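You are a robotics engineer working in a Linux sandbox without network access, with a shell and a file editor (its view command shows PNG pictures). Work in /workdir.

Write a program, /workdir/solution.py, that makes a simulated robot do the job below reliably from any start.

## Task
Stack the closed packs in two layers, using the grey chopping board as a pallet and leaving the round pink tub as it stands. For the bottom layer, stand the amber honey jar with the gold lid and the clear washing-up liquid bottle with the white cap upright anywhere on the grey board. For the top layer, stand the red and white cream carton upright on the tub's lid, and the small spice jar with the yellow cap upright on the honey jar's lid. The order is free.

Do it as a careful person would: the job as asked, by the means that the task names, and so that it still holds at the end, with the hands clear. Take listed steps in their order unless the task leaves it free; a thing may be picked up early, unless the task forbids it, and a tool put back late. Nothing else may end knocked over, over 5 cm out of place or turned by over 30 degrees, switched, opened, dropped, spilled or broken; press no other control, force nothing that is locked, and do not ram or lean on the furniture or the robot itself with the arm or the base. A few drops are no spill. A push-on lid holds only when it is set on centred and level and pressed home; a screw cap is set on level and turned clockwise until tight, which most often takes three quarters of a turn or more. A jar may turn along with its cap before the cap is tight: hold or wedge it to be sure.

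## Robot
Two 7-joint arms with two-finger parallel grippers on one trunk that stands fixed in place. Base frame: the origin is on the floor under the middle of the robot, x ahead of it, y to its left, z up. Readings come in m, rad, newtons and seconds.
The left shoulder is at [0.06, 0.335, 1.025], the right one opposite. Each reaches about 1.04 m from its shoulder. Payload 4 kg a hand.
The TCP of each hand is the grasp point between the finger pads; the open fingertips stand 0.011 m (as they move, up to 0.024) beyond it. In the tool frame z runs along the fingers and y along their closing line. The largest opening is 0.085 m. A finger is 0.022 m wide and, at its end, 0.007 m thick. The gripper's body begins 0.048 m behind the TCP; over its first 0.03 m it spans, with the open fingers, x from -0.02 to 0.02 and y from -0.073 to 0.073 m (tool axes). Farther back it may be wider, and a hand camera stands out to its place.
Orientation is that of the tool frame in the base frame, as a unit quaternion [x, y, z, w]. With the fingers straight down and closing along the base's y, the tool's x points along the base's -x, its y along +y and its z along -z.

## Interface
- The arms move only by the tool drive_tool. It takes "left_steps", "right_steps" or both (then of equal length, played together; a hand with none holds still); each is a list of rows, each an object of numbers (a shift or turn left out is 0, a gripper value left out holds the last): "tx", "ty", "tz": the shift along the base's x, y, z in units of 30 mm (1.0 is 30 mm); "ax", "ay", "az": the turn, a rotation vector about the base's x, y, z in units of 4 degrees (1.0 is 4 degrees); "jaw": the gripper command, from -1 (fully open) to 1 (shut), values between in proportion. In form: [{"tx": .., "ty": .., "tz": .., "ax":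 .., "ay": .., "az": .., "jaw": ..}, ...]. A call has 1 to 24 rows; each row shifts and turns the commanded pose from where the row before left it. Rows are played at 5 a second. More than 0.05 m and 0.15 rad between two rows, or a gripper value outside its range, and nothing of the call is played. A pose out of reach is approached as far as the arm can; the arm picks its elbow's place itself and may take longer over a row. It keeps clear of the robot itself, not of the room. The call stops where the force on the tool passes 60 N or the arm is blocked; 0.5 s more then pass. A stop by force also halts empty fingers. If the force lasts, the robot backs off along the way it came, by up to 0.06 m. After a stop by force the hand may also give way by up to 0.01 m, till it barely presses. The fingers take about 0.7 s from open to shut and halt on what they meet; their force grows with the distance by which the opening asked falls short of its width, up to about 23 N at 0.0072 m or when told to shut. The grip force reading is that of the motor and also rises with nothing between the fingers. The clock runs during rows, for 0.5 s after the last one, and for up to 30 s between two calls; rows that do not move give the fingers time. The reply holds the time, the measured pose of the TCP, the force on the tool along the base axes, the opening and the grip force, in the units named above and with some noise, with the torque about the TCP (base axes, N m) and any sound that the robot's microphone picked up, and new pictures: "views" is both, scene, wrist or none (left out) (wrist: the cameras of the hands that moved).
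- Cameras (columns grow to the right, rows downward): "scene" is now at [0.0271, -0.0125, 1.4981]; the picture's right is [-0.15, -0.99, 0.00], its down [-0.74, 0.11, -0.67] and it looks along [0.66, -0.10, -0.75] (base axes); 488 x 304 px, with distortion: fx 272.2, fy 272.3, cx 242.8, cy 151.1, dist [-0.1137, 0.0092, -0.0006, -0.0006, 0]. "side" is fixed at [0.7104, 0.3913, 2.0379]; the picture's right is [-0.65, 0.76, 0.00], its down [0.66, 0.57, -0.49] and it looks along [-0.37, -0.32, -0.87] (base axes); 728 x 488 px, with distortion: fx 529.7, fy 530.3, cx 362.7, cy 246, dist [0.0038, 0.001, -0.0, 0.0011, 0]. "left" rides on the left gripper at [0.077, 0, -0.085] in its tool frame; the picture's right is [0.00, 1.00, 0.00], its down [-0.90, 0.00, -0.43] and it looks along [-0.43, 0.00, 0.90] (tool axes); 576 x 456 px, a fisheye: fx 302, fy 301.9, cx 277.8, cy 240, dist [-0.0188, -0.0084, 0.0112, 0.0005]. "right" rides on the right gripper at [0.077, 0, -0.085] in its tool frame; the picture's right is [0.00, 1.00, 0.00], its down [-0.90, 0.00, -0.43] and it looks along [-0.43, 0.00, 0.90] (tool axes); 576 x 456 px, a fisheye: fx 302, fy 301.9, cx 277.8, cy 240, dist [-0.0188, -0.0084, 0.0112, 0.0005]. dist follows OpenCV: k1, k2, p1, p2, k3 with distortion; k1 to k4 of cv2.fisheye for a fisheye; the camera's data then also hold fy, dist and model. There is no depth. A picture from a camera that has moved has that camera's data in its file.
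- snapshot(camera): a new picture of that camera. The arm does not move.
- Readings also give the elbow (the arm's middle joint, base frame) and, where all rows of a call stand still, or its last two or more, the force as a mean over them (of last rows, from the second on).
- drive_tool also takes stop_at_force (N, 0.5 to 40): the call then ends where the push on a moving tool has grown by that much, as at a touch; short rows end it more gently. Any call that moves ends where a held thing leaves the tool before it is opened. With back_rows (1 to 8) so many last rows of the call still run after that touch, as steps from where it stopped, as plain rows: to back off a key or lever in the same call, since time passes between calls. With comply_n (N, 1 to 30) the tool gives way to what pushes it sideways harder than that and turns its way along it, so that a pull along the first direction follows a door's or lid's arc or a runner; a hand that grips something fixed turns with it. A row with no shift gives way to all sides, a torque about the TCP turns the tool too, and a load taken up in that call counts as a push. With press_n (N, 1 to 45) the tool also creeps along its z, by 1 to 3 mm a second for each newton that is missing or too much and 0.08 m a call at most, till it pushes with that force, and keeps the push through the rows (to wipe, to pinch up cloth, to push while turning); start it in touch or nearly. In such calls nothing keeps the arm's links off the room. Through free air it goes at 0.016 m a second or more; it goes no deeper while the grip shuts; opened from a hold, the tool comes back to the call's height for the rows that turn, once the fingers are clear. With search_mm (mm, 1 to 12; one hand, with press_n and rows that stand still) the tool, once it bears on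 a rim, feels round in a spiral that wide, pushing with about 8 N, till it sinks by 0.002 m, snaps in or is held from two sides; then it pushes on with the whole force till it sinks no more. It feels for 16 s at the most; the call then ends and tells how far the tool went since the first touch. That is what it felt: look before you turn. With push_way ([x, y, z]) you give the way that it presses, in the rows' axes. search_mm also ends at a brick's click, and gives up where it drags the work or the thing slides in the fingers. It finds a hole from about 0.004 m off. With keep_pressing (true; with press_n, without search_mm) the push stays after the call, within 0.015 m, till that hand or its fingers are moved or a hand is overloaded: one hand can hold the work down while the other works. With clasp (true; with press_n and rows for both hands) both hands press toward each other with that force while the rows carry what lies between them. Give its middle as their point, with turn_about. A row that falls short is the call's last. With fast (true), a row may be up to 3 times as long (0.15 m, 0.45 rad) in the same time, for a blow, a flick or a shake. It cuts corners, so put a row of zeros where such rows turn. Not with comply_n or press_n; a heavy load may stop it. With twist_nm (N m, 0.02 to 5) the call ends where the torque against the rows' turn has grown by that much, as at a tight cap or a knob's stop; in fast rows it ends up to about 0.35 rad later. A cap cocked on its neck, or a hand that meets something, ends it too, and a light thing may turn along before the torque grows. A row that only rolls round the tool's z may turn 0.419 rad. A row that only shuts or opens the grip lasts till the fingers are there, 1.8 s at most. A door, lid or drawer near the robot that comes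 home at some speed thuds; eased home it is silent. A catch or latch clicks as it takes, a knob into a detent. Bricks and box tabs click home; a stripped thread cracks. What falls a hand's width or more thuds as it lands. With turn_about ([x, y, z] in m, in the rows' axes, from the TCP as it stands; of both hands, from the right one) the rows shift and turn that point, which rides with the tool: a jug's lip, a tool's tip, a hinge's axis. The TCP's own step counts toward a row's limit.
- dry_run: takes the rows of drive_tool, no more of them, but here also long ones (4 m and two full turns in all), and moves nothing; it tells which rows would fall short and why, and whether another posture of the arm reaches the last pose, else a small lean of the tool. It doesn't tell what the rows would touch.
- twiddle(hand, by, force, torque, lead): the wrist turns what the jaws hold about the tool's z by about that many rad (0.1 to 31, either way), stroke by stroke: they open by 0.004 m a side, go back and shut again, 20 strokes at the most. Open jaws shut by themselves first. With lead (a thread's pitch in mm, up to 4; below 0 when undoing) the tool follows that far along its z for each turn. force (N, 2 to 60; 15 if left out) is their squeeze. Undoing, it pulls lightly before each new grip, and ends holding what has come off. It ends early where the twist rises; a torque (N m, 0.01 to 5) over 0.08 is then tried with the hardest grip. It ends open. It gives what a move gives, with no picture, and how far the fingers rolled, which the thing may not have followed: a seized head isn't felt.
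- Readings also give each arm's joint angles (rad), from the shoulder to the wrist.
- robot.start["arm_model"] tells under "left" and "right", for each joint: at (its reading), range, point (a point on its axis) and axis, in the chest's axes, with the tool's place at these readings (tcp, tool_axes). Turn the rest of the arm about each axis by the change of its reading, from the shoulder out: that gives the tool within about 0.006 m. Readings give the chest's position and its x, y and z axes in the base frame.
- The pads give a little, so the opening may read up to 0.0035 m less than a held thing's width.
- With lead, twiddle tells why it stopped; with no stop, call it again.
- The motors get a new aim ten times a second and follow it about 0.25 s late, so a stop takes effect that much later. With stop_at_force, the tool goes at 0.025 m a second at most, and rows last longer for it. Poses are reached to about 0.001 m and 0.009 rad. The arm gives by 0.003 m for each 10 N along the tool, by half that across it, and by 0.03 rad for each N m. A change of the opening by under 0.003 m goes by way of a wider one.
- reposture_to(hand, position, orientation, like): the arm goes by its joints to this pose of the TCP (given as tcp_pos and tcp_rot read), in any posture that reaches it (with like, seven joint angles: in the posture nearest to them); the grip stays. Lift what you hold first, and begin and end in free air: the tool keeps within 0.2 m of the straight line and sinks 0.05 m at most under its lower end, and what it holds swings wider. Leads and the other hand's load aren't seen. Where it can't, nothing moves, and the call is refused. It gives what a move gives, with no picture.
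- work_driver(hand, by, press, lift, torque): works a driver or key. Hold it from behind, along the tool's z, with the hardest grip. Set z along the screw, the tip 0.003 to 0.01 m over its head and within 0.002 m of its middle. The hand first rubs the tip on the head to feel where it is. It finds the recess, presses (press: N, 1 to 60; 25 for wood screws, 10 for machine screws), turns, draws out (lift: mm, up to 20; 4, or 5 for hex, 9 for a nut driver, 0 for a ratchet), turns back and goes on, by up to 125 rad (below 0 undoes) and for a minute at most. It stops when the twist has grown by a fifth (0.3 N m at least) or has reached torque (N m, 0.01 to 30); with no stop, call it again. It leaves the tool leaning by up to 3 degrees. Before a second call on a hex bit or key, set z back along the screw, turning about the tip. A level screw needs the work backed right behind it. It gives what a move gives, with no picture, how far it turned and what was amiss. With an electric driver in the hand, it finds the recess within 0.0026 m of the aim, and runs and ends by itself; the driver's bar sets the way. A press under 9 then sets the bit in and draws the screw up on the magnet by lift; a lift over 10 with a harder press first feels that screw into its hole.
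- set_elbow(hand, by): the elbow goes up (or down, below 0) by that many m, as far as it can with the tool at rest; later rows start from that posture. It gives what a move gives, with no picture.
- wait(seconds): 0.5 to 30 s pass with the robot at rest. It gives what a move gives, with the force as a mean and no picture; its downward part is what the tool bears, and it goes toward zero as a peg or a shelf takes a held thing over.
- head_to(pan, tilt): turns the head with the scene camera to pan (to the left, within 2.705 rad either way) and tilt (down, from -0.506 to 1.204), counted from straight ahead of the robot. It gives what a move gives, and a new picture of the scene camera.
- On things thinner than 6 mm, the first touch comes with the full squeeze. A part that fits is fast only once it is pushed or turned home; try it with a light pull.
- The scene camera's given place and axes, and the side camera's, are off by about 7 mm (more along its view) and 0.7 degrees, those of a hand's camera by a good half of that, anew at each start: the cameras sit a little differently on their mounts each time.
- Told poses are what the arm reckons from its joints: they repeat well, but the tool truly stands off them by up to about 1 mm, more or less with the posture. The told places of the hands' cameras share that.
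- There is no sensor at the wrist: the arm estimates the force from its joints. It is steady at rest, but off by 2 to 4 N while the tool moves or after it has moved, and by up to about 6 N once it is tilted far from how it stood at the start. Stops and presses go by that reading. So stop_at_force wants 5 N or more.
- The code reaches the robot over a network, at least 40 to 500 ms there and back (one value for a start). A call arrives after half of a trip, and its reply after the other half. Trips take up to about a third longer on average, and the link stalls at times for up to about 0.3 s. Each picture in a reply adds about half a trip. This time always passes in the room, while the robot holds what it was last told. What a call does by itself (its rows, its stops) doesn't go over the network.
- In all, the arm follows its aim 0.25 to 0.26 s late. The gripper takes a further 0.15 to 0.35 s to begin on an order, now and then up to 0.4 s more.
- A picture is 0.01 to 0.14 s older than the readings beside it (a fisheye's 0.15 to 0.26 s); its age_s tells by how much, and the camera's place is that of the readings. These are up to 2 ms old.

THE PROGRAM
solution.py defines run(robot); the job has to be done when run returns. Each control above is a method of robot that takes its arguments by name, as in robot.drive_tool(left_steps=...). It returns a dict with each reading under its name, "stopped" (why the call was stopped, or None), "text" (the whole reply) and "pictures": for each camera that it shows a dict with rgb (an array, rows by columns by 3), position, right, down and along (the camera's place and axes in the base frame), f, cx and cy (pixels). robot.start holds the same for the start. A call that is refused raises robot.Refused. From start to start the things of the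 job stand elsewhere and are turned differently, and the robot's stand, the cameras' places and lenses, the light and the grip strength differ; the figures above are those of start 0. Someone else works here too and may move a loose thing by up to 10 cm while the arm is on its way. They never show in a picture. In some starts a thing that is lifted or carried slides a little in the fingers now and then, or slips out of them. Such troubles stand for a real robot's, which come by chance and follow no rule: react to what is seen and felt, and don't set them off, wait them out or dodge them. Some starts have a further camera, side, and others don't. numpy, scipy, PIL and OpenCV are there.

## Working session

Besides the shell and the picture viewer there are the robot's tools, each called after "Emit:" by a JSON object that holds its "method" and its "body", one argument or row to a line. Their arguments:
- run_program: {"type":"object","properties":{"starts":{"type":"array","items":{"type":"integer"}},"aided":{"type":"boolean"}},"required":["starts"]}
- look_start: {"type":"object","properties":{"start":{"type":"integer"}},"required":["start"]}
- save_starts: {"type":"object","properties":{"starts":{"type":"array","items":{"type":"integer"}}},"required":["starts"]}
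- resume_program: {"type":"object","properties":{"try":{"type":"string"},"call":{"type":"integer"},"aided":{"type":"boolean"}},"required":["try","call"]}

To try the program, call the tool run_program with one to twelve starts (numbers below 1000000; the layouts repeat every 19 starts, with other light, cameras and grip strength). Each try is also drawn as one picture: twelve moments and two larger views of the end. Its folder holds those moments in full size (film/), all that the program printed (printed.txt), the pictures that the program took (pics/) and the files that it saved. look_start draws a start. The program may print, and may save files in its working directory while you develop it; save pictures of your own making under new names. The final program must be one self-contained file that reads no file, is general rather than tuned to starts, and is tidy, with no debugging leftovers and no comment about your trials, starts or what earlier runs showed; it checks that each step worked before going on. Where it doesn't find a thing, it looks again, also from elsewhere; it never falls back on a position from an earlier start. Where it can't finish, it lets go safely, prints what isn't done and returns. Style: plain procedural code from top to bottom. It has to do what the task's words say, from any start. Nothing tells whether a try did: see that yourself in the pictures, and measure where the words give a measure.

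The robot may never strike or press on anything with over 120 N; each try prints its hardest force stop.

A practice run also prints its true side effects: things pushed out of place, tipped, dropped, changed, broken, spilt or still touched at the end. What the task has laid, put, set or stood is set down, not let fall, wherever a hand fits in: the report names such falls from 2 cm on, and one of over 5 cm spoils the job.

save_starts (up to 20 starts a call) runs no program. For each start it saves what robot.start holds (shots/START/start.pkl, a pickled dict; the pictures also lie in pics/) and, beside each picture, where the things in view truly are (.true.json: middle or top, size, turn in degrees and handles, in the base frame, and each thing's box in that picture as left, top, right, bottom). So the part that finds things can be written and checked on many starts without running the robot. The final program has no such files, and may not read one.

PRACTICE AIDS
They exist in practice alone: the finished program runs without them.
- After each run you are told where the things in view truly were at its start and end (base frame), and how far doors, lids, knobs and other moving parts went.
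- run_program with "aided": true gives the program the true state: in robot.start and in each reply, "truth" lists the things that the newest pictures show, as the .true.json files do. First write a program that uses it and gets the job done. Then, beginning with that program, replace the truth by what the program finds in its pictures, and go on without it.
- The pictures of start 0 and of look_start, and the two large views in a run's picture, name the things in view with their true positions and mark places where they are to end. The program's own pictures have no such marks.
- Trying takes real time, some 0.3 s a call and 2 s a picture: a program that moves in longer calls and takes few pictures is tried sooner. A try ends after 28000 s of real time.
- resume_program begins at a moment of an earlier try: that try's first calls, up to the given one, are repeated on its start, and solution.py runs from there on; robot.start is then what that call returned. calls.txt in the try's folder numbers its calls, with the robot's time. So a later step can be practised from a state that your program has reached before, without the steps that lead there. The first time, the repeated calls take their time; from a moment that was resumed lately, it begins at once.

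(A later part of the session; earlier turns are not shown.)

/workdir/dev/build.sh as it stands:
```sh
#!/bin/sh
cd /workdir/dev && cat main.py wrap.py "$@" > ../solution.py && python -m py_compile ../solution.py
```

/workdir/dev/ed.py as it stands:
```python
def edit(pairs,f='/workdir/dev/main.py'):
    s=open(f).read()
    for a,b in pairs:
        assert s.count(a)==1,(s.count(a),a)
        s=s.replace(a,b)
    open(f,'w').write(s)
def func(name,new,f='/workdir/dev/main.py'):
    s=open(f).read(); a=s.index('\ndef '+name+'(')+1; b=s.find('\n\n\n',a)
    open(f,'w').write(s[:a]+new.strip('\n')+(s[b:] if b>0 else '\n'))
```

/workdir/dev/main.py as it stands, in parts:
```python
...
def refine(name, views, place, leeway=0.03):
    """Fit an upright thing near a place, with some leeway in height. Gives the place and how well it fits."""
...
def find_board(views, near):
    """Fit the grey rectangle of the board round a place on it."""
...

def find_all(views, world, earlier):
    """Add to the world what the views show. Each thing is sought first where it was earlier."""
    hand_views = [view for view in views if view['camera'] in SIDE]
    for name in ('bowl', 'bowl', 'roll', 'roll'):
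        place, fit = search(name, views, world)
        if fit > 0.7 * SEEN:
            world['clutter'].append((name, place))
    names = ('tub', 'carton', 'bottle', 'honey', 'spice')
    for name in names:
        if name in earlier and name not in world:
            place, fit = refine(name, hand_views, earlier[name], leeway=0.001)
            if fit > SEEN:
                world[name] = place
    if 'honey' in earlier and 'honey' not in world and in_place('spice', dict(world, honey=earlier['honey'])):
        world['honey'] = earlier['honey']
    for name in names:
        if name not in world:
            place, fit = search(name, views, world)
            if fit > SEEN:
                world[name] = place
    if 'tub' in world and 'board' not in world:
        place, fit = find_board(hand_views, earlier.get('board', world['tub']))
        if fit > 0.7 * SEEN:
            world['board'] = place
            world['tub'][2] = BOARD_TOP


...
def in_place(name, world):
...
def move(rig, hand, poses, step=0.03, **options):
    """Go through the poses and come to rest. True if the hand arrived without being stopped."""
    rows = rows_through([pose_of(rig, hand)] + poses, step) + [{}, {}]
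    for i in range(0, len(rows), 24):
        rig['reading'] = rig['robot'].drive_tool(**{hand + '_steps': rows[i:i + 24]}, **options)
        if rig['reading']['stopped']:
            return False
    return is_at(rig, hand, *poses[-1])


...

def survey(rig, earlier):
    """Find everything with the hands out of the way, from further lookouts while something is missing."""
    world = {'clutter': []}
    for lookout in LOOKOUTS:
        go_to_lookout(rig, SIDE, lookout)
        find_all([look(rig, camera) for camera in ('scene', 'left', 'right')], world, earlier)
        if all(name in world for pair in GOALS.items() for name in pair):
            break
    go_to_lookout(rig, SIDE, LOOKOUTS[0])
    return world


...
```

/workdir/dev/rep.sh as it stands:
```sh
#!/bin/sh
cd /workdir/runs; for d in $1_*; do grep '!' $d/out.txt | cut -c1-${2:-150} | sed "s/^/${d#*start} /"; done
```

Emit:
{"method": "run_program", "body": {
  "starts": [48,58,59,60,61,62,63,64,65,66,67,68]
}}

```text
start 48: the program ran to its end; ended at 396 s after 226 calls; force stops 0; side effects: none; picture: runs/015_start48/film.png
truly, at the start (base frame, m): bottle of washing-up liquid middle [0.782, 0.002, 1.006], turned 90.0 degrees; grey chopping board top [0.62, 0.015, 0.908], turned -90.0 degrees; jar of honey middle [0.527, -0.364, 0.964], turned -77.0 degrees; single cream carton middle [0.554, -0.276, 0.974], turned 169.0 degrees; lid middle [0.62, 0.07, 1.009], turned -90.0 degrees; spice jar middle [0.53, 0.247, 0.95], turned -57.0 degrees; lid middle [0.554, -0.276, 1.039], turned 169.0 degrees; lid middle [0.53, 0.247, 0.994], turned -57.0 degrees; lid middle [0.527, -0.364, 1.017], turned -77.0 degrees; tub of beetroot dip middle [0.62, 0.07, 0.959], turned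 -90.0 degrees; second board on the long bench middle [0.587, -0.3, 0.904], turned -90.0 degrees; grey chopping board middle [0.62, 0.015, 0.904], turned -90.0 degrees; far kitchen roll middle [0.749, 0.226, 1.035], turned 60.0 degrees
truly, at the end (base frame, m): bottle of washing-up liquid middle [0.667, -0.052, 1.014], turned 87.0 degrees; grey chopping board top [0.62, 0.015, 0.908], turned -90.0 degrees; jar of honey middle [0.564, -0.069, 0.964], turned -46.0 degrees; single cream carton middle [0.619, 0.07, 1.08], turned 126.0 degrees; lid middle [0.62, 0.07, 1.009], turned -90.0 degrees; spice jar middle [0.564, -0.069, 1.074], turned -85.0 degrees; lid middle [0.564, -0.069, 1.119], turned -85.0 degrees; lid middle [0.619, 0.07, 1.145], turned 126.0 degrees; lid middle [0.564, -0.069, 1.017], turned -46.0 degrees; lid middle [0.667, -0.052, 1.115], turned 87.0 degrees
All four packs stand in place.

start 58: the program ran to its end; ended at 312 s after 208 calls; force stops 0; side effects: none; picture: runs/015_start58/film.png
truly, at the start (base frame, m): bottle of washing-up liquid middle [0.904, 0.075, 1.006], turned 73.0 degrees; grey chopping board top [0.67, 0.115, 0.908], turned -90.0 degrees; jar of honey middle [0.665, -0.32, 0.964], turned 4.0 degrees; single cream carton middle [0.59, -0.128, 0.974], turned 102.0 degrees; lid middle [0.67, 0.17, 1.009], turned -90.0 degrees; spice jar middle [0.565, 0.301, 0.95], turned 39.0 degrees; lid middle [0.59, -0.128, 1.039], turned 102.0 degrees; lid middle [0.565, 0.301, 0.994], turned 39.0 degrees; lid middle [0.665, -0.32, 1.017], turned 4.0 degrees; second board on the long bench middle [0.637, -0.2, 0.904], turned -90.0 degrees; tub of beetroot dip middle [0.67, 0.17, 0.959], turned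 -90.0 degrees
truly, at the end (base frame, m): bottle of washing-up liquid middle [0.719, 0.049, 1.014], turned 67.0 degrees; grey chopping board top [0.67, 0.115, 0.908], turned -90.0 degrees; jar of honey middle [0.614, 0.028, 0.964], turned 36.0 degrees; single cream carton middle [0.671, 0.171, 1.08], turned 130.0 degrees; lid middle [0.67, 0.17, 1.009], turned -90.0 degrees; spice jar middle [0.619, 0.024, 1.074], turned 16.0 degrees; lid middle [0.671, 0.171, 1.145], turned 130.0 degrees; lid middle [0.619, 0.024, 1.119], turned 16.0 degrees
All four packs stand in place.

start 59: the program ran to its end; ended at 321 s after 202 calls; force stops 0; side effects: none; picture: runs/015_start59/film.png
truly, at the start (base frame, m): bottle of washing-up liquid middle [0.847, 0.029, 1.006], turned -22.0 degrees; jar of honey middle [0.568, -0.308, 0.964], turned -97.0 degrees; single cream carton middle [0.604, -0.191, 0.974], turned -68.0 degrees; lid middle [0.67, 0.12, 1.009], turned -90.0 degrees; spice jar middle [0.574, 0.238, 0.95], turned -99.0 degrees; lid middle [0.604, -0.191, 1.039], turned -68.0 degrees; lid middle [0.574, 0.238, 0.994], turned -99.0 degrees; lid middle [0.568, -0.308, 1.017], turned -97.0 degrees; tub of beetroot dip middle [0.67, 0.12, 0.959], turned -90.0 degrees; second board on the long bench middle [0.637, -0.25, 0.904], turned -90.0 degrees
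truly, at the end (base frame, m): bottle of washing-up liquid middle [0.717, -0.002, 1.014], turned -28.0 degrees; grey chopping board top [0.67, 0.065, 0.908], turned -90.0 degrees; jar of honey middle [0.613, -0.022, 0.964], turned -74.0 degrees; single cream carton middle [0.67, 0.119, 1.08], turned -53.0 degrees; lid middle [0.67, 0.12, 1.009], turned -90.0 degrees; spice jar middle [0.613, -0.022, 1.074], turned -110.0 degrees; lid middle [0.67, 0.119, 1.145], turned -53.0 degrees; lid middle [0.613, -0.022, 1.119], turned -110.0 degrees
All four packs stand in place.

start 60: the program ran to its end; ended at 387 s after 232 calls; force stops 0; side effects: none; picture: runs/015_start60/film.png
truly, at the start (base frame, m): bottle of washing-up liquid middle [0.82, 0.049, 1.006], turned -25.0 degrees; jar of honey middle [0.599, -0.319, 0.964], turned -115.0 degrees; single cream carton middle [0.58, -0.225, 0.974], turned -88.0 degrees; lid middle [0.67, 0.12, 1.009], turned -90.0 degrees; spice jar middle [0.618, 0.262, 0.95], turned 142.0 degrees; lid middle [0.58, -0.225, 1.039], turned -88.0 degrees; lid middle [0.599, -0.319, 1.017], turned -115.0 degrees; lid middle [0.618, 0.262, 0.994], turned 142.0 degrees; tub of beetroot dip middle [0.67, 0.12, 0.959], turned -90.0 degrees; second board on the long bench middle [0.637, -0.25, 0.904], turned -90.0 degrees
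truly, at the end (base frame, m): bottle of washing-up liquid middle [0.718, -0.004, 1.014], turned -42.0 degrees; jar of honey middle [0.613, -0.02, 0.964], turned -79.0 degrees; single cream carton middle [0.674, 0.12, 1.08], turned -19.0 degrees; lid middle [0.67, 0.12, 1.009], turned -90.0 degrees; spice jar middle [0.612, -0.018, 1.074], turned 127.0 degrees; lid middle [0.674, 0.12, 1.145], turned -19.0 degrees; lid middle [0.612, -0.018, 1.119], turned 127.0 degrees
All four packs stand in place.

start 61: the program ran to its end; ended at 320 s after 208 calls; force stops 0; side effects: none; picture: runs/015_start61/film.png
truly, at the start (base frame, m): bottle of washing-up liquid middle [0.726, 0.084, 1.006], turned 138.0 degrees; grey chopping board top [0.57, 0.065, 0.908], turned -90.0 degrees; jar of honey middle [0.508, -0.341, 0.964], turned 102.0 degrees; single cream carton middle [0.484, -0.192, 0.974], turned 146.0 degrees; lid middle [0.57, 0.12, 1.009], turned -90.0 degrees; spice jar middle [0.51, 0.316, 0.95], turned -2.0 degrees; lid middle [0.484, -0.192, 1.039], turned 146.0 degrees; lid middle [0.508, -0.341, 1.017], turned 102.0 degrees; lid middle [0.51, 0.316, 0.994], turned -2.0 degrees; tub of beetroot dip middle [0.57, 0.12, 0.959], turned -90.0 degrees; second board on the long bench middle [0.537, -0.25, 0.904], turned -90.0 degrees; grey chopping board middle [0.57, 0.065, 0.904], turned -90.0 degrees; lid middle [0.726, 0.084, 1.107], turned 138.0 degrees; far kitchen roll middle [0.699, 0.276, 1.035], turned 60.0 degrees
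truly, at the end (base frame, m): bottle of washing-up liquid middle [0.619, 0.001, 1.014], turned 134.0 degrees; grey chopping board top [0.57, 0.065, 0.908], turned -90.0 degrees; jar of honey middle [0.518, -0.02, 0.964], turned 139.0 degrees; single cream carton middle [0.57, 0.121, 1.08], turned 157.0 degrees; lid middle [0.57, 0.12, 1.009], turned -90.0 degrees; spice jar middle [0.519, -0.02, 1.074], turned -38.0 degrees; lid middle [0.57, 0.121, 1.145], turned 157.0 degrees; lid middle [0.519, -0.02, 1.119], turned -38.0 degrees; far kitchen roll middle [0.699, 0.276, 1.035], turned 60.0 degrees; lid middle [0.619, 0.001, 1.115], turned 134.0 degrees; lid middle [0.518, -0.02, 1.017], turned 139.0 degrees
All four packs stand in place.

start 62: the program ran to its end; ended at 334 s after 211 calls; force stops 0; side effects: none; picture: runs/015_start62/film.png
truly, at the start (base frame, m): bottle of washing-up liquid middle [0.891, 0.079, 1.006], turned -140.0 degrees; grey chopping board top [0.67, 0.115, 0.908], turned -90.0 degrees; jar of honey middle [0.587, -0.223, 0.964], turned -154.0 degrees; single cream carton middle [0.588, -0.121, 0.974], turned -99.0 degrees; lid middle [0.67, 0.17, 1.009], turned -90.0 degrees; spice jar middle [0.6, 0.342, 0.95], turned 75.0 degrees; lid middle [0.588, -0.121, 1.039], turned -99.0 degrees; lid middle [0.587, -0.223, 1.017], turned -154.0 degrees; lid middle [0.6, 0.342, 0.994], turned 75.0 degrees; second board on the long bench middle [0.637, -0.2, 0.904], turned -90.0 degrees; tub of beetroot dip middle [0.67, 0.17, 0.959], turned -90.0 degrees
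truly, at the end (base frame, m): bottle of washing-up liquid middle [0.72, 0.048, 1.014], turned -146.0 degrees; grey chopping board top [0.67, 0.115, 0.908], turned -90.0 degrees; jar of honey middle [0.614, 0.028, 0.964], turned -132.0 degrees; single cream carton middle [0.669, 0.17, 1.08], turned -104.0 degrees; lid middle [0.67, 0.17, 1.009], turned -90.0 degrees; spice jar middle [0.614, 0.028, 1.074], turned 45.0 degrees; lid middle [0.669, 0.17, 1.145], turned -104.0 degrees; lid middle [0.614, 0.028, 1.119], turned 45.0 degrees
All four packs stand in place.

start 63: the program ran to its end; ended at 334 s after 221 calls; force stops 0; side effects: none; picture: runs/015_start63/film.png
truly, at the start (base frame, m): bottle of washing-up liquid middle [0.784, 0.073, 1.006], turned 164.0 degrees; grey chopping board top [0.62, 0.115, 0.908], turned -90.0 degrees; jar of honey middle [0.541, -0.277, 0.964], turned 64.0 degrees; single cream carton middle [0.561, -0.085, 0.974], turned 106.0 degrees; lid middle [0.62, 0.17, 1.009], turned -90.0 degrees; spice jar middle [0.501, 0.386, 0.95], turned 5.0 degrees; lid middle [0.561, -0.085, 1.039], turned 106.0 degrees; lid middle [0.541, -0.277, 1.017], turned 64.0 degrees; lid middle [0.501, 0.386, 0.994], turned 5.0 degrees; tub of beetroot dip middle [0.62, 0.17, 0.959], turned -90.0 degrees; second board on the long bench middle [0.587, -0.2, 0.904], turned -90.0 degrees; grey chopping board middle [0.62, 0.115, 0.904], turned -90.0 degrees
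truly, at the end (base frame, m): bottle of washing-up liquid middle [0.669, 0.049, 1.014], turned 154.0 degrees; grey chopping board top [0.62, 0.115, 0.908], turned -90.0 degrees; jar of honey middle [0.565, 0.027, 0.964], turned 90.0 degrees; single cream carton middle [0.625, 0.173, 1.08], turned 127.0 degrees; lid middle [0.62, 0.17, 1.009], turned -90.0 degrees; spice jar middle [0.565, 0.027, 1.074], turned -45.0 degrees; lid middle [0.625, 0.173, 1.145], turned 127.0 degrees; lid middle [0.565, 0.027, 1.119], turned -45.0 degrees; lid middle [0.669, 0.049, 1.115], turned 154.0 degrees
All four packs stand in place.

start 64: the program ran to its end; ended at 309 s after 205 calls; force stops 0; side effects: none; picture: runs/015_start64/film.png
truly, at the start (base frame, m): bottle of washing-up liquid middle [0.772, 0.073, 1.006], turned -137.0 degrees; jar of honey middle [0.547, -0.382, 0.964], turned -9.0 degrees; single cream carton middle [0.569, -0.221, 0.974], turned 176.0 degrees; lid middle [0.62, 0.12, 1.009], turned -90.0 degrees; spice jar middle [0.521, 0.274, 0.95], turned -3.0 degrees; lid middle [0.569, -0.221, 1.039], turned 176.0 degrees; lid middle [0.521, 0.274, 0.994], turned -3.0 degrees; lid middle [0.547, -0.382, 1.017], turned -9.0 degrees; tub of beetroot dip middle [0.62, 0.12, 0.959], turned -90.0 degrees; grey chopping board middle [0.62, 0.065, 0.904], turned -90.0 degrees; second board on the long bench middle [0.587, -0.25, 0.904], turned -90.0 degrees; lid middle [0.772, 0.073, 1.107], turned -137.0 degrees
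truly, at the end (base frame, m): bottle of washing-up liquid middle [0.667, -0.001, 1.014], turned -146.0 degrees; jar of honey middle [0.564, -0.02, 0.964], turned 29.0 degrees; single cream carton middle [0.622, 0.118, 1.08], turned -147.0 degrees; lid middle [0.62, 0.12, 1.009], turned -90.0 degrees; spice jar middle [0.564, -0.02, 1.074], turned -30.0 degrees; lid middle [0.622, 0.118, 1.145], turned -147.0 degrees; lid middle [0.564, -0.02, 1.119], turned -30.0 degrees
All four packs stand in place.

start 65: the program ran to its end; ended at 319 s after 211 calls; force stops 0; side effects: none; picture: runs/015_start65/film.png
truly, at the start (base frame, m): bottle of washing-up liquid middle [0.773, 0.075, 1.006], turned -120.0 degrees; grey chopping board top [0.62, 0.065, 0.908], turned -90.0 degrees; jar of honey middle [0.522, -0.359, 0.964], turned -151.0 degrees; single cream carton middle [0.561, -0.191, 0.974], turned -7.0 degrees; lid middle [0.62, 0.12, 1.009], turned -90.0 degrees; spice jar middle [0.554, 0.317, 0.95], turned 142.0 degrees; lid middle [0.561, -0.191, 1.039], turned -7.0 degrees; lid middle [0.522, -0.359, 1.017], turned -151.0 degrees; lid middle [0.554, 0.317, 0.994], turned 142.0 degrees; tub of beetroot dip middle [0.62, 0.12, 0.959], turned -90.0 degrees; second board on the long bench middle [0.587, -0.25, 0.904], turned -90.0 degrees; grey chopping board middle [0.62, 0.065, 0.904], turned -90.0 degrees; lid middle [0.773, 0.075, 1.107], turned -120.0 degrees
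truly, at the end (base frame, m): bottle of washing-up liquid middle [0.67, -0.003, 1.014], turned -124.0 degrees; grey chopping board top [0.62, 0.065, 0.908], turned -90.0 degrees; jar of honey middle [0.567, -0.022, 0.964], turned -116.0 degrees; single cream carton middle [0.621, 0.121, 1.08], turned 39.0 degrees; lid middle [0.62, 0.12, 1.009], turned -90.0 degrees; spice jar middle [0.566, -0.022, 1.074], turned 109.0 degrees; lid middle [0.621, 0.121, 1.145], turned 39.0 degrees; lid middle [0.566, -0.022, 1.119], turned 109.0 degrees
All four packs stand in place.

start 66: the program ran to its end; ended at 307 s after 205 calls; force stops 0; side effects: none; picture: runs/015_start66/film.png
truly, at the start (base frame, m): bottle of washing-up liquid middle [0.726, 0.083, 1.006], turned -150.0 degrees; grey chopping board top [0.57, 0.065, 0.908], turned -90.0 degrees; jar of honey middle [0.463, -0.268, 0.964], turned 97.0 degrees; single cream carton middle [0.475, -0.164, 0.974], turned -54.0 degrees; lid middle [0.57, 0.12, 1.009], turned -90.0 degrees; spice jar middle [0.5, 0.323, 0.95], turned -130.0 degrees; lid middle [0.475, -0.164, 1.039], turned -54.0 degrees; lid middle [0.463, -0.268, 1.017], turned 97.0 degrees; lid middle [0.5, 0.323, 0.994], turned -130.0 degrees; tub of beetroot dip middle [0.57, 0.12, 0.959], turned -90.0 degrees; second board on the long bench middle [0.537, -0.25, 0.904], turned -90.0 degrees; grey chopping board middle [0.57, 0.065, 0.904], turned -90.0 degrees; lid middle [0.726, 0.083, 1.107], turned -150.0 degrees; far kitchen roll middle [0.699, 0.276, 1.035], turned 60.0 degrees
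truly, at the end (base frame, m): bottle of washing-up liquid middle [0.619, -0.002, 1.014], turned -155.0 degrees; grey chopping board top [0.57, 0.065, 0.908], turned -90.0 degrees; jar of honey middle [0.518, -0.019, 0.964], turned 103.0 degrees; single cream carton middle [0.57, 0.121, 1.08], turned -21.0 degrees; lid middle [0.57, 0.12, 1.009], turned -90.0 degrees; spice jar middle [0.517, -0.019, 1.074], turned 179.0 degrees; lid middle [0.57, 0.121, 1.145], turned -21.0 degrees; lid middle [0.517, -0.019, 1.119], turned 179.0 degrees; far kitchen roll middle [0.699, 0.276, 1.035], turned 60.0 degrees; lid middle [0.619, -0.002, 1.115], turned -155.0 degrees; lid middle [0.518, -0.019, 1.017], turned 103.0 degrees
All four packs stand in place.

start 67: the program ran to its end; ended at 387 s after 208 calls; force stops 0; side effects: none; picture: runs/015_start67/film.png
truly, at the start (base frame, m): bottle of washing-up liquid middle [0.782, 0.002, 1.006], turned 90.0 degrees; jar of honey middle [0.527, -0.364, 0.964], turned -76.0 degrees; single cream carton middle [0.554, -0.276, 0.974], turned 169.0 degrees; lid middle [0.62, 0.07, 1.009], turned -90.0 degrees; spice jar middle [0.53, 0.247, 0.95], turned -57.0 degrees; lid middle [0.554, -0.276, 1.039], turned 169.0 degrees; lid middle [0.53, 0.247, 0.994], turned -57.0 degrees; lid middle [0.527, -0.364, 1.017], turned -76.0 degrees; tub of beetroot dip middle [0.62, 0.07, 0.959], turned -90.0 degrees; grey chopping board middle [0.62, 0.015, 0.904], turned -90.0 degrees; second board on the long bench middle [0.587, -0.3, 0.904], turned -90.0 degrees; lid middle [0.782, 0.002, 1.107], turned 90.0 degrees; far kitchen roll middle [0.749, 0.226, 1.035], turned 60.0 degrees
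truly, at the end (base frame, m): bottle of washing-up liquid middle [0.668, -0.052, 1.014], turned 82.0 degrees; jar of honey middle [0.566, -0.07, 0.964], turned -45.0 degrees; single cream carton middle [0.618, 0.07, 1.08], turned 125.0 degrees; lid middle [0.62, 0.07, 1.009], turned -90.0 degrees; spice jar middle [0.566, -0.07, 1.074], turned -80.0 degrees; lid middle [0.566, -0.07, 1.119], turned -80.0 degrees; lid middle [0.618, 0.07, 1.145], turned 125.0 degrees; lid middle [0.566, -0.07, 1.017], turned -45.0 degrees; lid middle [0.668, -0.052, 1.115], turned 82.0 degrees
All four packs stand in place.

start 68: the program ran to its end; ended at 302 s after 200 calls; force stops 0; side effects: none; picture: runs/015_start68/film.png
truly, at the start (base frame, m): bottle of washing-up liquid middle [0.726, 0.117, 1.006], turned 139.0 degrees; grey chopping board top [0.57, 0.065, 0.908], turned -90.0 degrees; jar of honey middle [0.485, -0.286, 0.964], turned -54.0 degrees; single cream carton middle [0.478, -0.145, 0.974], turned -160.0 degrees; lid middle [0.57, 0.12, 1.009], turned -90.0 degrees; spice jar middle [0.49, 0.326, 0.95], turned -113.0 degrees; lid middle [0.478, -0.145, 1.039], turned -160.0 degrees; lid middle [0.485, -0.286, 1.017], turned -54.0 degrees; lid middle [0.49, 0.326, 0.994], turned -113.0 degrees; tub of beetroot dip middle [0.57, 0.12, 0.959], turned -90.0 degrees; second board on the long bench middle [0.537, -0.25, 0.904], turned -90.0 degrees; grey chopping board middle [0.57, 0.065, 0.904], turned -90.0 degrees; lid middle [0.726, 0.117, 1.107], turned 139.0 degrees; far kitchen roll middle [0.699, 0.276, 1.035], turned 60.0 degrees
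truly, at the end (base frame, m): bottle of washing-up liquid middle [0.619, -0.002, 1.014], turned 116.0 degrees; grey chopping board top [0.57, 0.065, 0.908], turned -90.0 degrees; jar of honey middle [0.516, -0.021, 0.964], turned -16.0 degrees; single cream carton middle [0.571, 0.121, 1.08], turned -138.0 degrees; lid middle [0.57, 0.12, 1.009], turned -90.0 degrees; spice jar middle [0.515, -0.021, 1.074], turned -130.0 degrees; lid middle [0.571, 0.121, 1.145], turned -138.0 degrees; lid middle [0.515, -0.021, 1.119], turned -130.0 degrees; far kitchen roll middle [0.699, 0.276, 1.035], turned 60.0 degrees; lid middle [0.619, -0.002, 1.115], turned 116.0 degrees; lid middle [0.516, -0.021, 1.017], turned -16.0 degrees
All four packs stand in place.
```

```bash
cd /workdir && dev/rep.sh 015 170 | grep -v "REFUSED reposture"; grep -n "spice" runs/015_start58/out.txt | tail -22 | cut -c1-170
```

```text
48  32   75.9 check_hold bottle [781 2 900 -513] rel [-1 0 -153] pitch 27.9 !LOOSE w 0.0611 F [1.0, -2.4, 2.3]
48  33   75.9 resting_place !REST bottle from [165 -18 -8] to [165 -18 -10]
48  39   86.2 regrip !REGRIP bottle [782 2 900 -515] True
48 133  249.0 check_hold honey [532 -323 908 10] rel [1 -0 -89] pitch 50.1 !LOOSE w 0.0541 F [-0.3, 0.2, 2.1]
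48 134  249.0 resting_place !REST honey from [-85 -342 -0] to [-85 -342 12]
48 140  258.3 regrip !REGRIP honey [533 -323 908 15] True
58 191  287.9 check_hold spice [572 76 1041 -427] rel [-8 0 -69] pitch 57.3 !LOOSE w 0.0416 F [-1.6, 0.0, -2.4]
58 194  291.1 check_hold spice [598 43 1044 -459] rel [-9 0 -68] pitch 57.7 !LOOSE w 0.0416 F [-1.5, -0.6, -2.2]
58 197  294.4 check_hold spice [613 26 1044 -502] rel [-9 0 -68] pitch 57.6 !LOOSE w 0.0416 F [-0.7, 0.1, -1.9]
58 201  300.8 check_hold spice [615 27 1025 -507] rel [-9 0 -68] pitch 57.6 !LOOSE w 0.0416 F [-1.7, -0.9, 0.5]
60  32   73.9 check_hold bottle [821 48 900 -269] rel [-0 -0 -157] pitch 28.7 !LOOSE w 0.06 F [-2.1, -0.9, 0.8]
60  33   73.9 resting_place !REST bottle from [152 -18 -8] to [151 -17 -8]
60  39   83.6 regrip !REGRIP bottle [819 48 900 -262] True
60  41   86.5 check_hold bottle [819 48 900 -262] rel [5 0 -156] pitch 26.3 !LOOSE w 0.0597 F [-2.7, -1.6, 3.2]
60  42   86.5 resting_place !REST bottle from [150 -18 -8] to [151 -17 -8]
60  48   97.2 regrip !REGRIP bottle [822 47 900 -260] True
60 148  254.2 check_hold honey [605 -195 908 229] rel [-4 0 -90] pitch 53.6 !LOOSE w 0.0553 F [-2.5, 2.2, 3.6]
60 149  254.2 resting_place !REST honey from [-63 -263 -0] to [-63 -263 12]
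60 155  262.9 regrip !REGRIP honey [601 -195 908 233] True
63 112  200.6 check_hold honey [541 -277 908 124] rel [-1 -0 -89] pitch 51.3 !LOOSE w 0.0556 F [1.0, 0.3, 1.7]
63 113  200.6 resting_place !REST honey from [-77 -390 -0] to [-78 -391 12]
63 119  208.0 regrip !REGRIP honey [540 -277 908 121] True
63 124  212.8 check_hold honey [544 -236 908 181] rel [-1 0 -88] pitch 50.9 !LOOSE w 0.0556 F [0.5, -2.2, 4.0]
63 125  212.8 resting_place !REST honey from [-75 -349 -0] to [-75 -349 12]
63 131  220.0 regrip !REGRIP honey [542 -236 908 182] True
95:110  177.8 survey {clutter=((bowl [810 -129 901 0]) (bowl [1006 -346 905 0]) (roll [798 325 901 0]) (roll [873 639 900 0])) tub=[669 171 908 0] carton=[672 171 1014 73
136:159  240.7 refine   find_all spice ([565 301 901 0] 0.67)
138:159  240.7 survey {clutter=((bowl [811 -129 901 0]) (bowl [1006 -346 904 0]) (roll [799 325 900 0]) (roll [874 639 899 0])) tub=[670 171 908 0] carton=[672 171 1014 7
139:159  240.7 next_plan {name=spice hand=left pitch=50 first=-3.89 last=-28.94 cost=0.25}
140:163  249.4 refine   approach spice ([564 300 901 0] 0.90)
141:165  251.9 refine   approach spice ([564 300 902 0] 0.78)
142:167  256.3 refine   approach spice ([564 300 901 0] 0.76)
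143:169  260.4 refine   approach spice ([565 300 899 0] 0.81)
145:171  263.8 refine   grasp spice ([565 300 900 0] 0.87)
147:171  263.8 grasp {name=spice hand=left origin=([565 300 899] -3.89) held=True seen=True firm=True heading=-4.00 pitch=49.86 top=[26 -0 -30] foot=[-40 -0 49] first=(49
149:173  265.7 check_hold spice [565 301 920 -81] rel [1 0 -63] pitch 49.8  w 0.0416 F [-1.6, -0.2, -2.4]
151:176  269.3 check_hold spice [558 260 919 -122] rel [1 0 -63] pitch 49.7  w 0.0416 F [-1.6, 0.4, -1.5]
153:179  273.0 check_hold spice [554 220 920 -191] rel [1 0 -63] pitch 49.7  w 0.0416 F [-2.0, -1.0, -2.2]
155:182  276.9 check_hold spice [552 171 920 -260] rel [1 0 -63] pitch 49.6  w 0.0416 F [-1.6, 0.1, -1.9]
157:185  280.4 check_hold spice [555 123 917 -344] rel [-4 0 -66] pitch 53.7  w 0.0416 F [-1.7, 1.1, -1.4]
159:188  283.9 check_hold spice [571 77 920 -409] rel [-4 0 -66] pitch 54.0  w 0.0416 F [-2.4, 0.8, -2.6]
161:191  287.9 check_hold spice [572 76 1041 -427] rel [-8 0 -69] pitch 57.3 !LOOSE w 0.0416 F [-1.6, 0.0, -2.4]
163:194  291.1 check_hold spice [598 43 1044 -459] rel [-9 0 -68] pitch 57.7 !LOOSE w 0.0416 F [-1.5, -0.6, -2.2]
165:197  294.4 check_hold spice [613 26 1044 -502] rel [-9 0 -68] pitch 57.6 !LOOSE w 0.0416 F [-0.7, 0.1, -1.9]
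169:201  300.8 check_hold spice [615 27 1025 -507] rel [-9 0 -68] pitch 57.6 !LOOSE w 0.0416 F [-1.7, -0.9, 0.5]
179:208  311.6 refine   find_all spice ([619 24 1024 -507] 0.51)
181:208  311.6 survey {clutter=((bowl [810 -130 902 0]) (bowl [1005 -345 906 0]) (roll [799 325 900 0]) (roll [874 638 900 0])) tub=[670 170 908 0] carton=[672 171 1014 7
```

```bash
cd /workdir && cat dev/slips.py | head -40; ls runs | sed 's/_.*//' | sort | uniq -c | tr '\n' ' '; awk 'length > 120 {print FILENAME": "FNR": "length}' dev/main.py; du -sh runs; df -h /workdir | tail -1
```

```text
import sys,glob,re,numpy as np
low=high=0
for pre in sys.argv[1:]:
  for d in sorted(glob.glob(f'/workdir/runs/{pre}_*')):
    L=open(d+'/out.txt').read().split('\n')
    for i,l in enumerate(L):
        m=re.search(r'^\s*\d+\s+([\d.]+) grasp ',l)
        if m: t0=float(m.group(1)); prev=None; k=0
        m=re.search(r'^\s*\d+\s+([\d.]+) check_hold (\w+) \[(-?\d+) (-?\d+) (\d+) (-?\d+)\] rel \[(\S+) (\S+) (\S+)\]',l)
        if m:
            z=float(m.group(9)); k+=1
            if prev is None: prev={'bottle':-135,'carton':-100,'honey':-75,'spice':-62}[m.group(2)]
            if int(m.group(5))>960: high+=1
            else: low+=1
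            if z-prev<-3: print(d[-11:],m.group(2),'leg',k,'t %.1f'%(float(m.group(1))-t0),'slid',z-prev,'foot z',m.group(5))
            prev=z
print(low,high)
      1 002       6 003      12 004       2 005       6 006       8 007       6 008      12 009       8 010       6 011      12 012       6 013       6 014      12 015 5.1G	runs
/dev/vda        252G  6.7G   75G   9% /
```

```bash
cd /workdir && python dev/slips.py 006 007 008 009 010 011 012 015 | awk '{print $1,$2,$4,$8,$11}' | sed 's/start//' | column -c 200
```

```text
bash: column: command not found
```

```bash
cd /workdir && python dev/slips.py 006 007 008 009 010 011 012 015 | awk '{printf "%s %s L%s d%s z%s | ", $1,$2,$4,$8,$11}' | sed 's/start//g'
```

```text
006_24 bottle L1 d-6.0 z923 | 006_26 carton L3 d-4.0 z1010 | 007_27 carton L1 d-6.0 z1012 | 007_27 spice L2 d-28.0 z897 | 007_29 carton L3 d-14.0 z913 | 007_29 carton L4 d-4.0 z919 | 007_30 honey L2 d-28.0 z898 | 007_30 honey L6 d-6.0 z918 | 007_31 carton L6 d-8.0 z1021 | 007_32 carton L3 d-23.0 z904 | 007_32 carton L3 d-23.0 z903 | 007_32 carton L1 d-4.0 z924 | 007_32 carton L3 d-23.0 z905 | 007_33 bottle L1 d-26.0 z899 | 007_33 bottle L2 d-26.0 z899 | 008_27 spice L2 d-26.0 z899 | 008_32 bottle L1 d-7.0 z922 | 008_32 bottle L4 d-4.0 z922 | 008_32 carton L3 d-5.0 z919 | 008_32 spice L1 d-26.0 z900 | 008_33 carton L2 d-17.0 z910 | 009_40 honey L3 d-18.0 z908 | 009_40 spice L1 d-24.0 z901 | 009_42 honey L7 d-5.0 z920 | 009_43 bottle L1 d-52.0 z900 | 009_43 bottle L5 d-6.0 z919 | 009_43 carton L1 d-4.0 z924 | 010_41 bottle L1 d-28.0 z899 | 010_41 carton L3 d-4.0 z920 | 010_42 carton L3 d-17.0 z908 | 010_42 carton L2 d-19.0 z909 | 011_41 carton L1 d-6.0 z923 | 011_41 carton L2 d-16.0 z909 | 011_43 bottle L1 d-6.0 z923 | 011_45 honey L2 d-16.0 z908 |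 011_45 honey L3 d-18.0 z908 | 012_48 bottle L2 d-21.0 z906 | 012_48 carton L1 d-21.0 z907 | 012_48 carton L2 d-16.0 z908 | 012_48 carton L1 d-6.0 z920 | 012_48 honey L3 d-16.0 z908 | 012_52 carton L1 d-14.0 z908 | 012_52 carton L2 d-17.0 z910 | 012_52 honey L2 d-17.0 z908 | 012_54 honey L4 d-6.0 z918 | 012_54 honey L1 d-18.0 z908 | 012_54 honey L2 d-17.0 z908 | 012_56 carton L2 d-4.0 z920 | 012_56 carton L7 d-6.0 z1023 | 012_58 carton L1 d-21.0 z908 | 012_58 carton L5 d-7.0 z918 | 012_58 spice L2 d-15.0 z908 | 015_48 bottle L1 d-18.0 z900 | 015_48 carton L4 d-7.0 z913 | 015_48 honey L2 d-13.0 z908 | 015_58 carton L1 d-4.0 z920 | 015_59 honey L7 d-6.0 z914 | 015_60 bottle L1 d-22.0 z900 | 015_60 bottle L1 d-21.0 z900 | 015_60 honey L4 d-13.0 z908 | 015_61 bottle L2 d-4.0 z915 | 015_63 carton L3 d-5.0 z914 | 015_63 honey L1 d-14.0 z908 | 015_63 honey L2 d-12.0 z908 | 2017 1137 L d z | 
```

```bash
cd /workdir && export OMP_NUM_THREADS=1 OPENBLAS_NUM_THREADS=1; cat dev/acc.py; for r in 009 012 015; do python dev/acc.py $r | cut -c1-200; done; ls runs/015_start58
```

```text
# first-survey errors against the layout's truth
import sys,glob,re,numpy as np,common
N={'bottle':'bottle of washing-up liquid','carton':'single cream carton','honey':'jar of honey','spice':'spice jar','tub':'tub of beetroot dip','board':'grey chopping board'}
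for d in sorted(glob.glob(f'/workdir/runs/{sys.argv[1]}_*')):
    s=int(d.split('start')[-1]); T=common.truth(s%19); txt=open(d+'/out.txt').read()
    l=re.search(r' survey .*',txt).group(0); o=[]
    for n in N:
        t=[t for t in T if t['name']==N[n]]; m=re.search(n+r'=\[(-?\d+) (-?\d+)',l)
        if t and m: o.append('%s %d,%d'%(n[:3],*(np.array(m.groups(),float)-1000*np.array(t[0].get('centre',t[0].get('top'))[:2])).round()))
    print(s,*o,*re.findall(r'fit_mount (.*)',txt),''.join(h[0]+p for h,p in re.findall(r'next_plan .*hand=(\w+) pitch=(\d+)',txt)))
35 bot 3,-1 car 3,1 hon 3,-1 spi 0,1 tub 2,1 boa 0,3 [80 4 -94][4 2 -2]0.57 [79 -5 -86][-8 -1 0]0.58 l22l35r50l50
36 bot -1,-3 car 2,0 hon 2,-1 spi 1,-1 tub 0,-1 boa -1,0 [74 1 -83][-7 -8 2]0.60 [76 0 -79][-5 -9 5]0.64 l28l42r50l50
37 bot -1,-2 car 0,0 hon 1,-1 spi 1,-2 tub 1,-3 boa -2,-2 [78 1 -94][1 -2 -3]0.60 [74 -2 -83][-0 -2 0]0.64 l28l35r50l42
38 bot 0,0 car 2,2 hon 3,-1 spi -1,2 boa -2,5 [75 -0 -91][1 -7 4]0.55 [73 -2 -75][-1 8 -2]0.64 l22r42r50l50
39 bot -2,0 car 0,2 hon 3,2 spi -2,-1 tub -1,1 boa -3,1 [74 -0 -83][-7 3 3]0.67 [78 -3 -77][-4 4 0]0.65 l22r35r42l50
40 bot -1,-3 car 0,0 hon -1,0 spi 0,-3 tub 1,-3 boa -1,-3 [80 1 -77][2 2 -6]0.65 [75 2 -85][0 3 8]0.64 l22r50r50l50
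41 bot 0,0 car 1,1 hon 3,0 spi 0,0 tub 1,0 boa -2,1 [74 2 -76][2 -5 -1]0.65 [82 -1 -85][-2 4 -8]0.64 l28l35r50l42
42 bot 0,-1 car 0,0 hon 2,0 spi 1,0 tub 0,0 boa -1,1 [76 2 -84][-6 -6 -4]0.57 [81 1 -81][5 -3 -5]0.63 l28l42r50l50
43 bot 0,0 car 2,3 hon 1,0 spi 0,0 tub 1,0 boa -2,2 [75 -0 -84][-3 -9 -4]0.65 [78 -0 -84][-1 -5 -3]0.65 l22l35r42l50
44 bot 1,0 car 1,2 hon 1,1 spi 2,1 tub 2,0 boa -1,2 [79 3 -84][-5 6 4]0.64 [83 -1 -88][-3 -4 -0]0.60 l22r35r50l50
45 bot -1,1 car 0,0 hon 2,-1 spi 2,0 tub 3,-1 boa -2,1 [74 -1 -79][1 -1 9]0.63 [75 -3 -76][-3 3 -2]0.66 l28r42r50l50
46 bot 0,0 car 3,1 hon 2,-1 spi 0,1 tub 0,1 boa -3,3 [73 -4 -86][-6 -8 -1]0.59 [78 2 -89][-1 -10 -2]0.60 l28r42r50l50
47 bot 1,0 car 0,0 hon 1,1 spi 1,0 tub 2,0 boa 0,1 [73 3 -80][-4 -3 3]0.63 [78 -1 -86][-6 1 4]0.61 l28l50r50l50
48 bot 1,1 car 2,0 hon 2,-1 spi -1,1 tub 0,1 boa -3,3 [81 2 -89][-4 -6 -2]0.57 [75 -0 -90][0 -4 -2]0.61 l28r50r50l50
49 bot 0,-1 car 1,0 hon 1,-1 spi 0,-1 tub 0,-1 boa -1,1 [78 1 -91][2 1 4]0.57 [78 -1 -82][-6 4 0]0.63 l28r50r50l50
50 bot -1,0 car 0,1 hon 1,1 spi -1,0 tub 0,0 boa -2,2 [76 3 -80][2 -2 6]0.62 [77 -2 -87][-1 4 -3]0.63 l28r42r50l50
51 bot -2,0 car 1,1 hon 1,0 spi 0,-1 tub 0,-1 boa -2,0 [78 -1 -88][-3 -8 -0]0.59 [77 -1 -78][-1 3 -2]0.65 l22l42r50l50
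52 bot 0,0 car 1,0 hon 2,0 spi 1,0 tub 2,-1 boa -2,2 [80 -1 -84][-13 4 -8]0.67 [74 -0 -79][-2 -7 8]0.64 l28r35r50l50
53 bot 1,-2 car 1,-1 hon 1,-3 spi 2,-1 tub 2,-3 boa -2,-1 [78 3 -84][-2 -2 -8]0.60 [79 3 -94][-3 -12 -8]0.55 l28r42r50l50
54 bot 3,0 car 3,0 hon 4,0 spi 3,2 tub 3,1 boa 0,3 [84 0 -86][-1 -2 -3]0.69 [77 -0 -89][-3 3 -6]0.65 l22l35r50l50
55 bot -1,-3 car 1,-1 hon 2,-2 spi 2,-1 tub 1,-2 boa -2,0 [77 2 -89][-5 -4 -6]0.59 [78 0 -81][2 -2 2]0.64 l28l42r50l50
56 bot 2,0 car 2,1 hon 2,-1 spi 0,0 tub 0,1 boa -2,2 [77 -2 -80][-1 -0 -5]0.63 [81 2 -83][-3 9 -4]0.63 l28l35r50l42
57 bot -1,0 car 0,0 hon 1,-1 spi 0,0 boa -3,2 [78 3 -83][1 -3 1]0.60 [77 -1 -87][0 1 3]0.59 l28r42r50l50
58 bot 4,-2 car 2,0 hon 2,-1 spi 1,0 tub 1,0 boa -1,0 [78 4 -87][-5 1 -5]0.64 [76 -1 -86][-5 -1 0]0.62 l22r35r42l50
48 bot 2,0 car 2,-1 hon 1,-2 spi 0,1 tub 1,1 boa -3,5 [82 2 -89][-4 -7 -3]0.57 [75 -0 -90][-1 -5 -2]0.62 l28r50r50l50
58 bot 0,-1 car 0,0 hon 2,0 spi 0,-1 tub 0,1 boa -2,0 [78 4 -87][-5 2 -5]0.63 [76 -1 -87][-2 -1 -1]0.61 l22r35r42l50
59 bot -1,0 car 1,2 hon 1,1 spi 0,-1 tub 1,-1 boa -3,1 [79 -1 -82][-6 -1 1]0.67 [75 1 -85][-7 1 -9]0.63 l22r50r50l50
60 bot 2,-2 car 2,-1 hon 2,-1 spi 2,-1 tub 2,-1 boa -1,1 [79 0 -85][4 -4 -2]0.65 [72 2 -80][-9 -3 2]0.65 l28l35r50l42
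61 bot 1,2 car 1,1 hon 2,0 spi 0,1 tub 1,1 boa 0,2 [80 4 -82][-0 -2 3]0.58 [75 -1 -79][-8 -0 1]0.61 l28l42r50l50
62 bot -1,1 car 2,3 hon 2,1 spi 0,0 tub 1,0 boa -2,1 [80 1 -87][-4 -6 -6]0.62 [75 -2 -84][2 7 -6]0.62 l22l35r42l50
63 bot -1,-1 car 1,2 hon 0,0 spi 1,-1 tub 1,-1 boa -1,0 [80 2 -82][-11 5 3]0.67 [78 -4 -84][7 -4 4]0.58 l22r35r50l50
64 bot -2,3 car 0,3 hon -1,3 spi -1,1 tub 0,2 boa -3,3 [76 -4 -75][10 -1 0]0.64 [76 -2 -87][1 -1 -4]0.58 l28r42r50l50
65 bot 1,-1 car 3,1 hon 1,0 spi 1,-1 tub 0,-1 boa -1,1 [76 -4 -82][3 -3 -10]0.59 [74 -4 -83][-4 3 -6]0.59 l28r42r50l50
66 bot 0,1 car 0,1 hon 1,0 spi 0,0 tub 0,1 boa -1,2 [76 1 -81][3 -3 -0]0.60 [75 2 -85][-6 -9 -4]0.58 l28l50r50l50
67 bot -2,0 car 2,1 hon 1,0 spi -2,0 tub -2,1 boa -3,3 [78 -1 -94][-1 -6 6]0.54 [78 2 -80][-8 -4 -4]0.65 l28r50r50l50
68 bot 1,0 car 1,0 hon 1,0 spi 0,0 tub 1,0 boa -1,1 [79 1 -82][3 4 -5]0.62 [70 3 -82][-8 -5 9]0.59 l28r50r50l50
calls.txt
film
film.png
log.pkl
mounts.pkl
out.txt
pics
printed.txt
solution.py
```

```bash
cd /workdir && export OMP_NUM_THREADS=1 OPENBLAS_NUM_THREADS=1; cat dev/tilt.py; python dev/tilt.py 009 010 011 012 014 015 | cut -c1-150 | head -70
```

```text
# estimated tilt at set-down against where the next survey found the pack
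import sys,glob,re,numpy as np
for pre in sys.argv[1:]:
  for d in sorted(glob.glob(f'/workdir/runs/{pre}_*')):
    L=open(d+'/out.txt').read().split('\n')
    for i,l in enumerate(L):
        m=re.search(r'grasp .*name=(\w+).*first=\(([\d.]+)',l)
        if m: name,p0=m.group(1),float(m.group(2))
        m=re.search(r'check_hold (\w+) \[(-?\d+) (-?\d+) (\d+) (-?\d+)\] rel \[(\S+) (\S+) (\S+)\] pitch ([\d.]+)',l)
        if m: last=m
        if 'set_down True' in l:
            s=next(x for x in L[i:] if ' survey ' in x)
            q=re.search(name+r'=\[(-?\d+) (-?\d+)',s)
            e=np.array(q.groups(),float)-[float(last.group(2)),float(last.group(3))]
            h=float(last.group(5))/1000
            dp=float(last.group(9))-p0
            if abs(dp)>0.8 or np.hypot(*e)>3.5: print(d[-11:],name,'dpitch %.1f'%dp,'relz',last.group(8),'err ahead %.1f side %.1f'%(e@[np.cos(h),np.sin(h)],e@[-np.sin(h),np.cos(h)]))
009_start36 honey dpitch 0.3 relz -78 err ahead -3.3 side -1.5
009_start39 spice dpitch 2.2 relz -63 err ahead -2.7 side 0.8
009_start42 honey dpitch 3.9 relz -81 err ahead 0.8 side -0.6
009_start42 spice dpitch 1.0 relz -63 err ahead -0.8 side -0.6
009_start43 bottle dpitch 1.4 relz -141 err ahead -3.6 side 0.6
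009_start43 carton dpitch 1.1 relz -106 err ahead 1.9 side 0.5
009_start46 spice dpitch 3.0 relz -62 err ahead -5.2 side -1.3
010_start35 honey dpitch -1.0 relz -77 err ahead -0.6 side -3.1
010_start39 bottle dpitch -0.1 relz -135 err ahead -4.1 side -0.6
010_start39 honey dpitch 2.3 relz -78 err ahead -1.9 side 2.5
010_start41 carton dpitch 4.5 relz -104 err ahead 6.7 side -0.9Traceback (most recent call last):
  File "/workdir/dev/tilt.py", line 14, in <module>
    e=np.array(q.groups(),float)-[float(last.group(2)),float(last.group(3))]
               ^^^^^^^^
AttributeError: 'NoneType' object has no attribute 'groups'
```

```bash
cd /workdir && export OMP_NUM_THREADS=1 OPENBLAS_NUM_THREADS=1; python dev/tilt.py 011 012 014 015 2>&1 | cut -c1-150 | head -70; diff <(grep -n "foot=first_foot" dev/main_009.py) <(grep -n "foot=first_foot" dev/main_012.py)
```

```text
011_start40 carton dpitch 0.0 relz -102 err ahead -0.0 side -5.0
011_start40 honey dpitch 2.0 relz -75 err ahead -2.3 side -2.1
011_start41 honey dpitch 1.1 relz -77 err ahead -1.4 side -0.4
011_start46 carton dpitch 0.1 relz -99 err ahead 0.3 side 3.6
012_start48 spice dpitch 2.4 relz -64 err ahead 2.0 side -0.9
012_start52 carton dpitch -0.1 relz -97 err ahead 0.0 side -5.0
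012_start52 spice dpitch 1.0 relz -62 err ahead -0.8 side -0.5
012_start53 bottle dpitch -0.1 relz -136 err ahead -1.2 side -4.1
012_start54 bottle dpitch 0.0 relz -134 err ahead 1.3 side 4.0
012_start54 carton dpitch 2.0 relz -101 err ahead 5.7 side 2.0
012_start54 spice dpitch 1.8 relz -62 err ahead -0.2 side 2.2
012_start56 carton dpitch 2.8 relz -113 err ahead 7.6 side 0.0
012_start58 carton dpitch 1.9 relz -106 err ahead 3.7 side -1.8
014_start41 carton dpitch 1.9 relz -102 err ahead 4.1 side 0.4
014_start45 carton dpitch 1.8 relz -105 err ahead 3.0 side -1.1
014_start47 carton dpitch 1.1 relz -103 err ahead -0.9 side -0.4
015_start48 carton dpitch 1.1 relz -108 err ahead 0.6 side 0.8
015_start48 spice dpitch 2.4 relz -63 err ahead 1.1 side -3.0
015_start58 spice dpitch 7.7 relz -68 err ahead 5.0 side -0.7
015_start59 honey dpitch 2.9 relz -83 err ahead 1.7 side -1.0
015_start59 spice dpitch 2.2 relz -62 err ahead -2.2 side -0.3
015_start60 carton dpitch 1.1 relz -102 err ahead 3.8 side 1.3
015_start60 honey dpitch 1.3 relz -77 err ahead -0.9 side 0.5
015_start61 bottle dpitch -0.5 relz -140 err ahead -3.3 side 1.5
015_start61 honey dpitch 2.0 relz -80 err ahead 3.6 side -0.1
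015_start63 carton dpitch 2.8 relz -104 err ahead 5.2 side -1.4
015_start63 spice dpitch 3.2 relz -63 err ahead 0.3 side 1.4
1c1
< 730:                pitch=pitch - np.degrees(2 * ahead / pack['height']), foot=first_foot + [-ahead, 0, up] @ aim(0, pitch))
---
> 736:                pitch=pitch - np.degrees(2 * ahead / pack['height']), foot=first_foot + up * UP @ aim(0, pitch))
```

```bash
cd /workdir/dev && cat > /tmp/e.py <<'EOF'
import sys; sys.path.insert(0,'/workdir/dev')
from ed import *
edit([
('''def find_all(views, world, earlier):
    """Add to the world what the views show. Each thing is sought first where it was earlier."""''',
 '''def find_all(views, world, last_seen):
    """Add to the world what the views show. Each thing is sought first where it was last seen, then all over."""'''),
('''        if name in earlier and name not in world:
            place, fit = refine(name, hand_views, earlier[name], leeway=0.001)''',
 '''        if name in last_seen and name not in world:
            place, fit = refine(name, hand_views, last_seen[name], leeway=0.001)'''),
('''    if 'honey' in earlier and 'honey' not in world and in_place('spice', dict(world, honey=earlier['honey'])):
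        world['honey'] = earlier['honey']''',
 '''    # The spice jar hides the lid that it stands on.
    if 'honey' in last_seen and 'honey' not in world and in_place('spice', dict(world, honey=last_seen['honey'])):
        world['honey'] = last_seen['honey']'''),
("find_board(hand_views, earlier.get('board', world['tub']))", "find_board(hand_views, last_seen.get('board', world['tub']))"),
("def survey(rig, earlier):", "def survey(rig, last_seen):"),
("for camera in ('scene', 'left', 'right')], world, earlier)", "for camera in ('scene', 'left', 'right')], world, last_seen)"),
('''        rig['reading'] = rig['robot'].drive_tool(**{hand + '_steps': rows[i:i + 24]}, **options)
        if rig['reading']['stopped']:''',
 '''        try:
            rig['reading'] = rig['robot'].drive_tool(**{hand + '_steps': rows[i:i + 24]}, **options)
        except rig['robot'].Refused:
            return False
        if rig['reading']['stopped']:'''),
])
EOF
python /tmp/e.py && grep -n "earlier" main.py; awk 'length > 120 {print FNR": "length}' main.py; python -m pyflakes main.py 2>&1 | head; ./build.sh && echo ok
```

```text
python3.13: No module named pyflakes
ok
```

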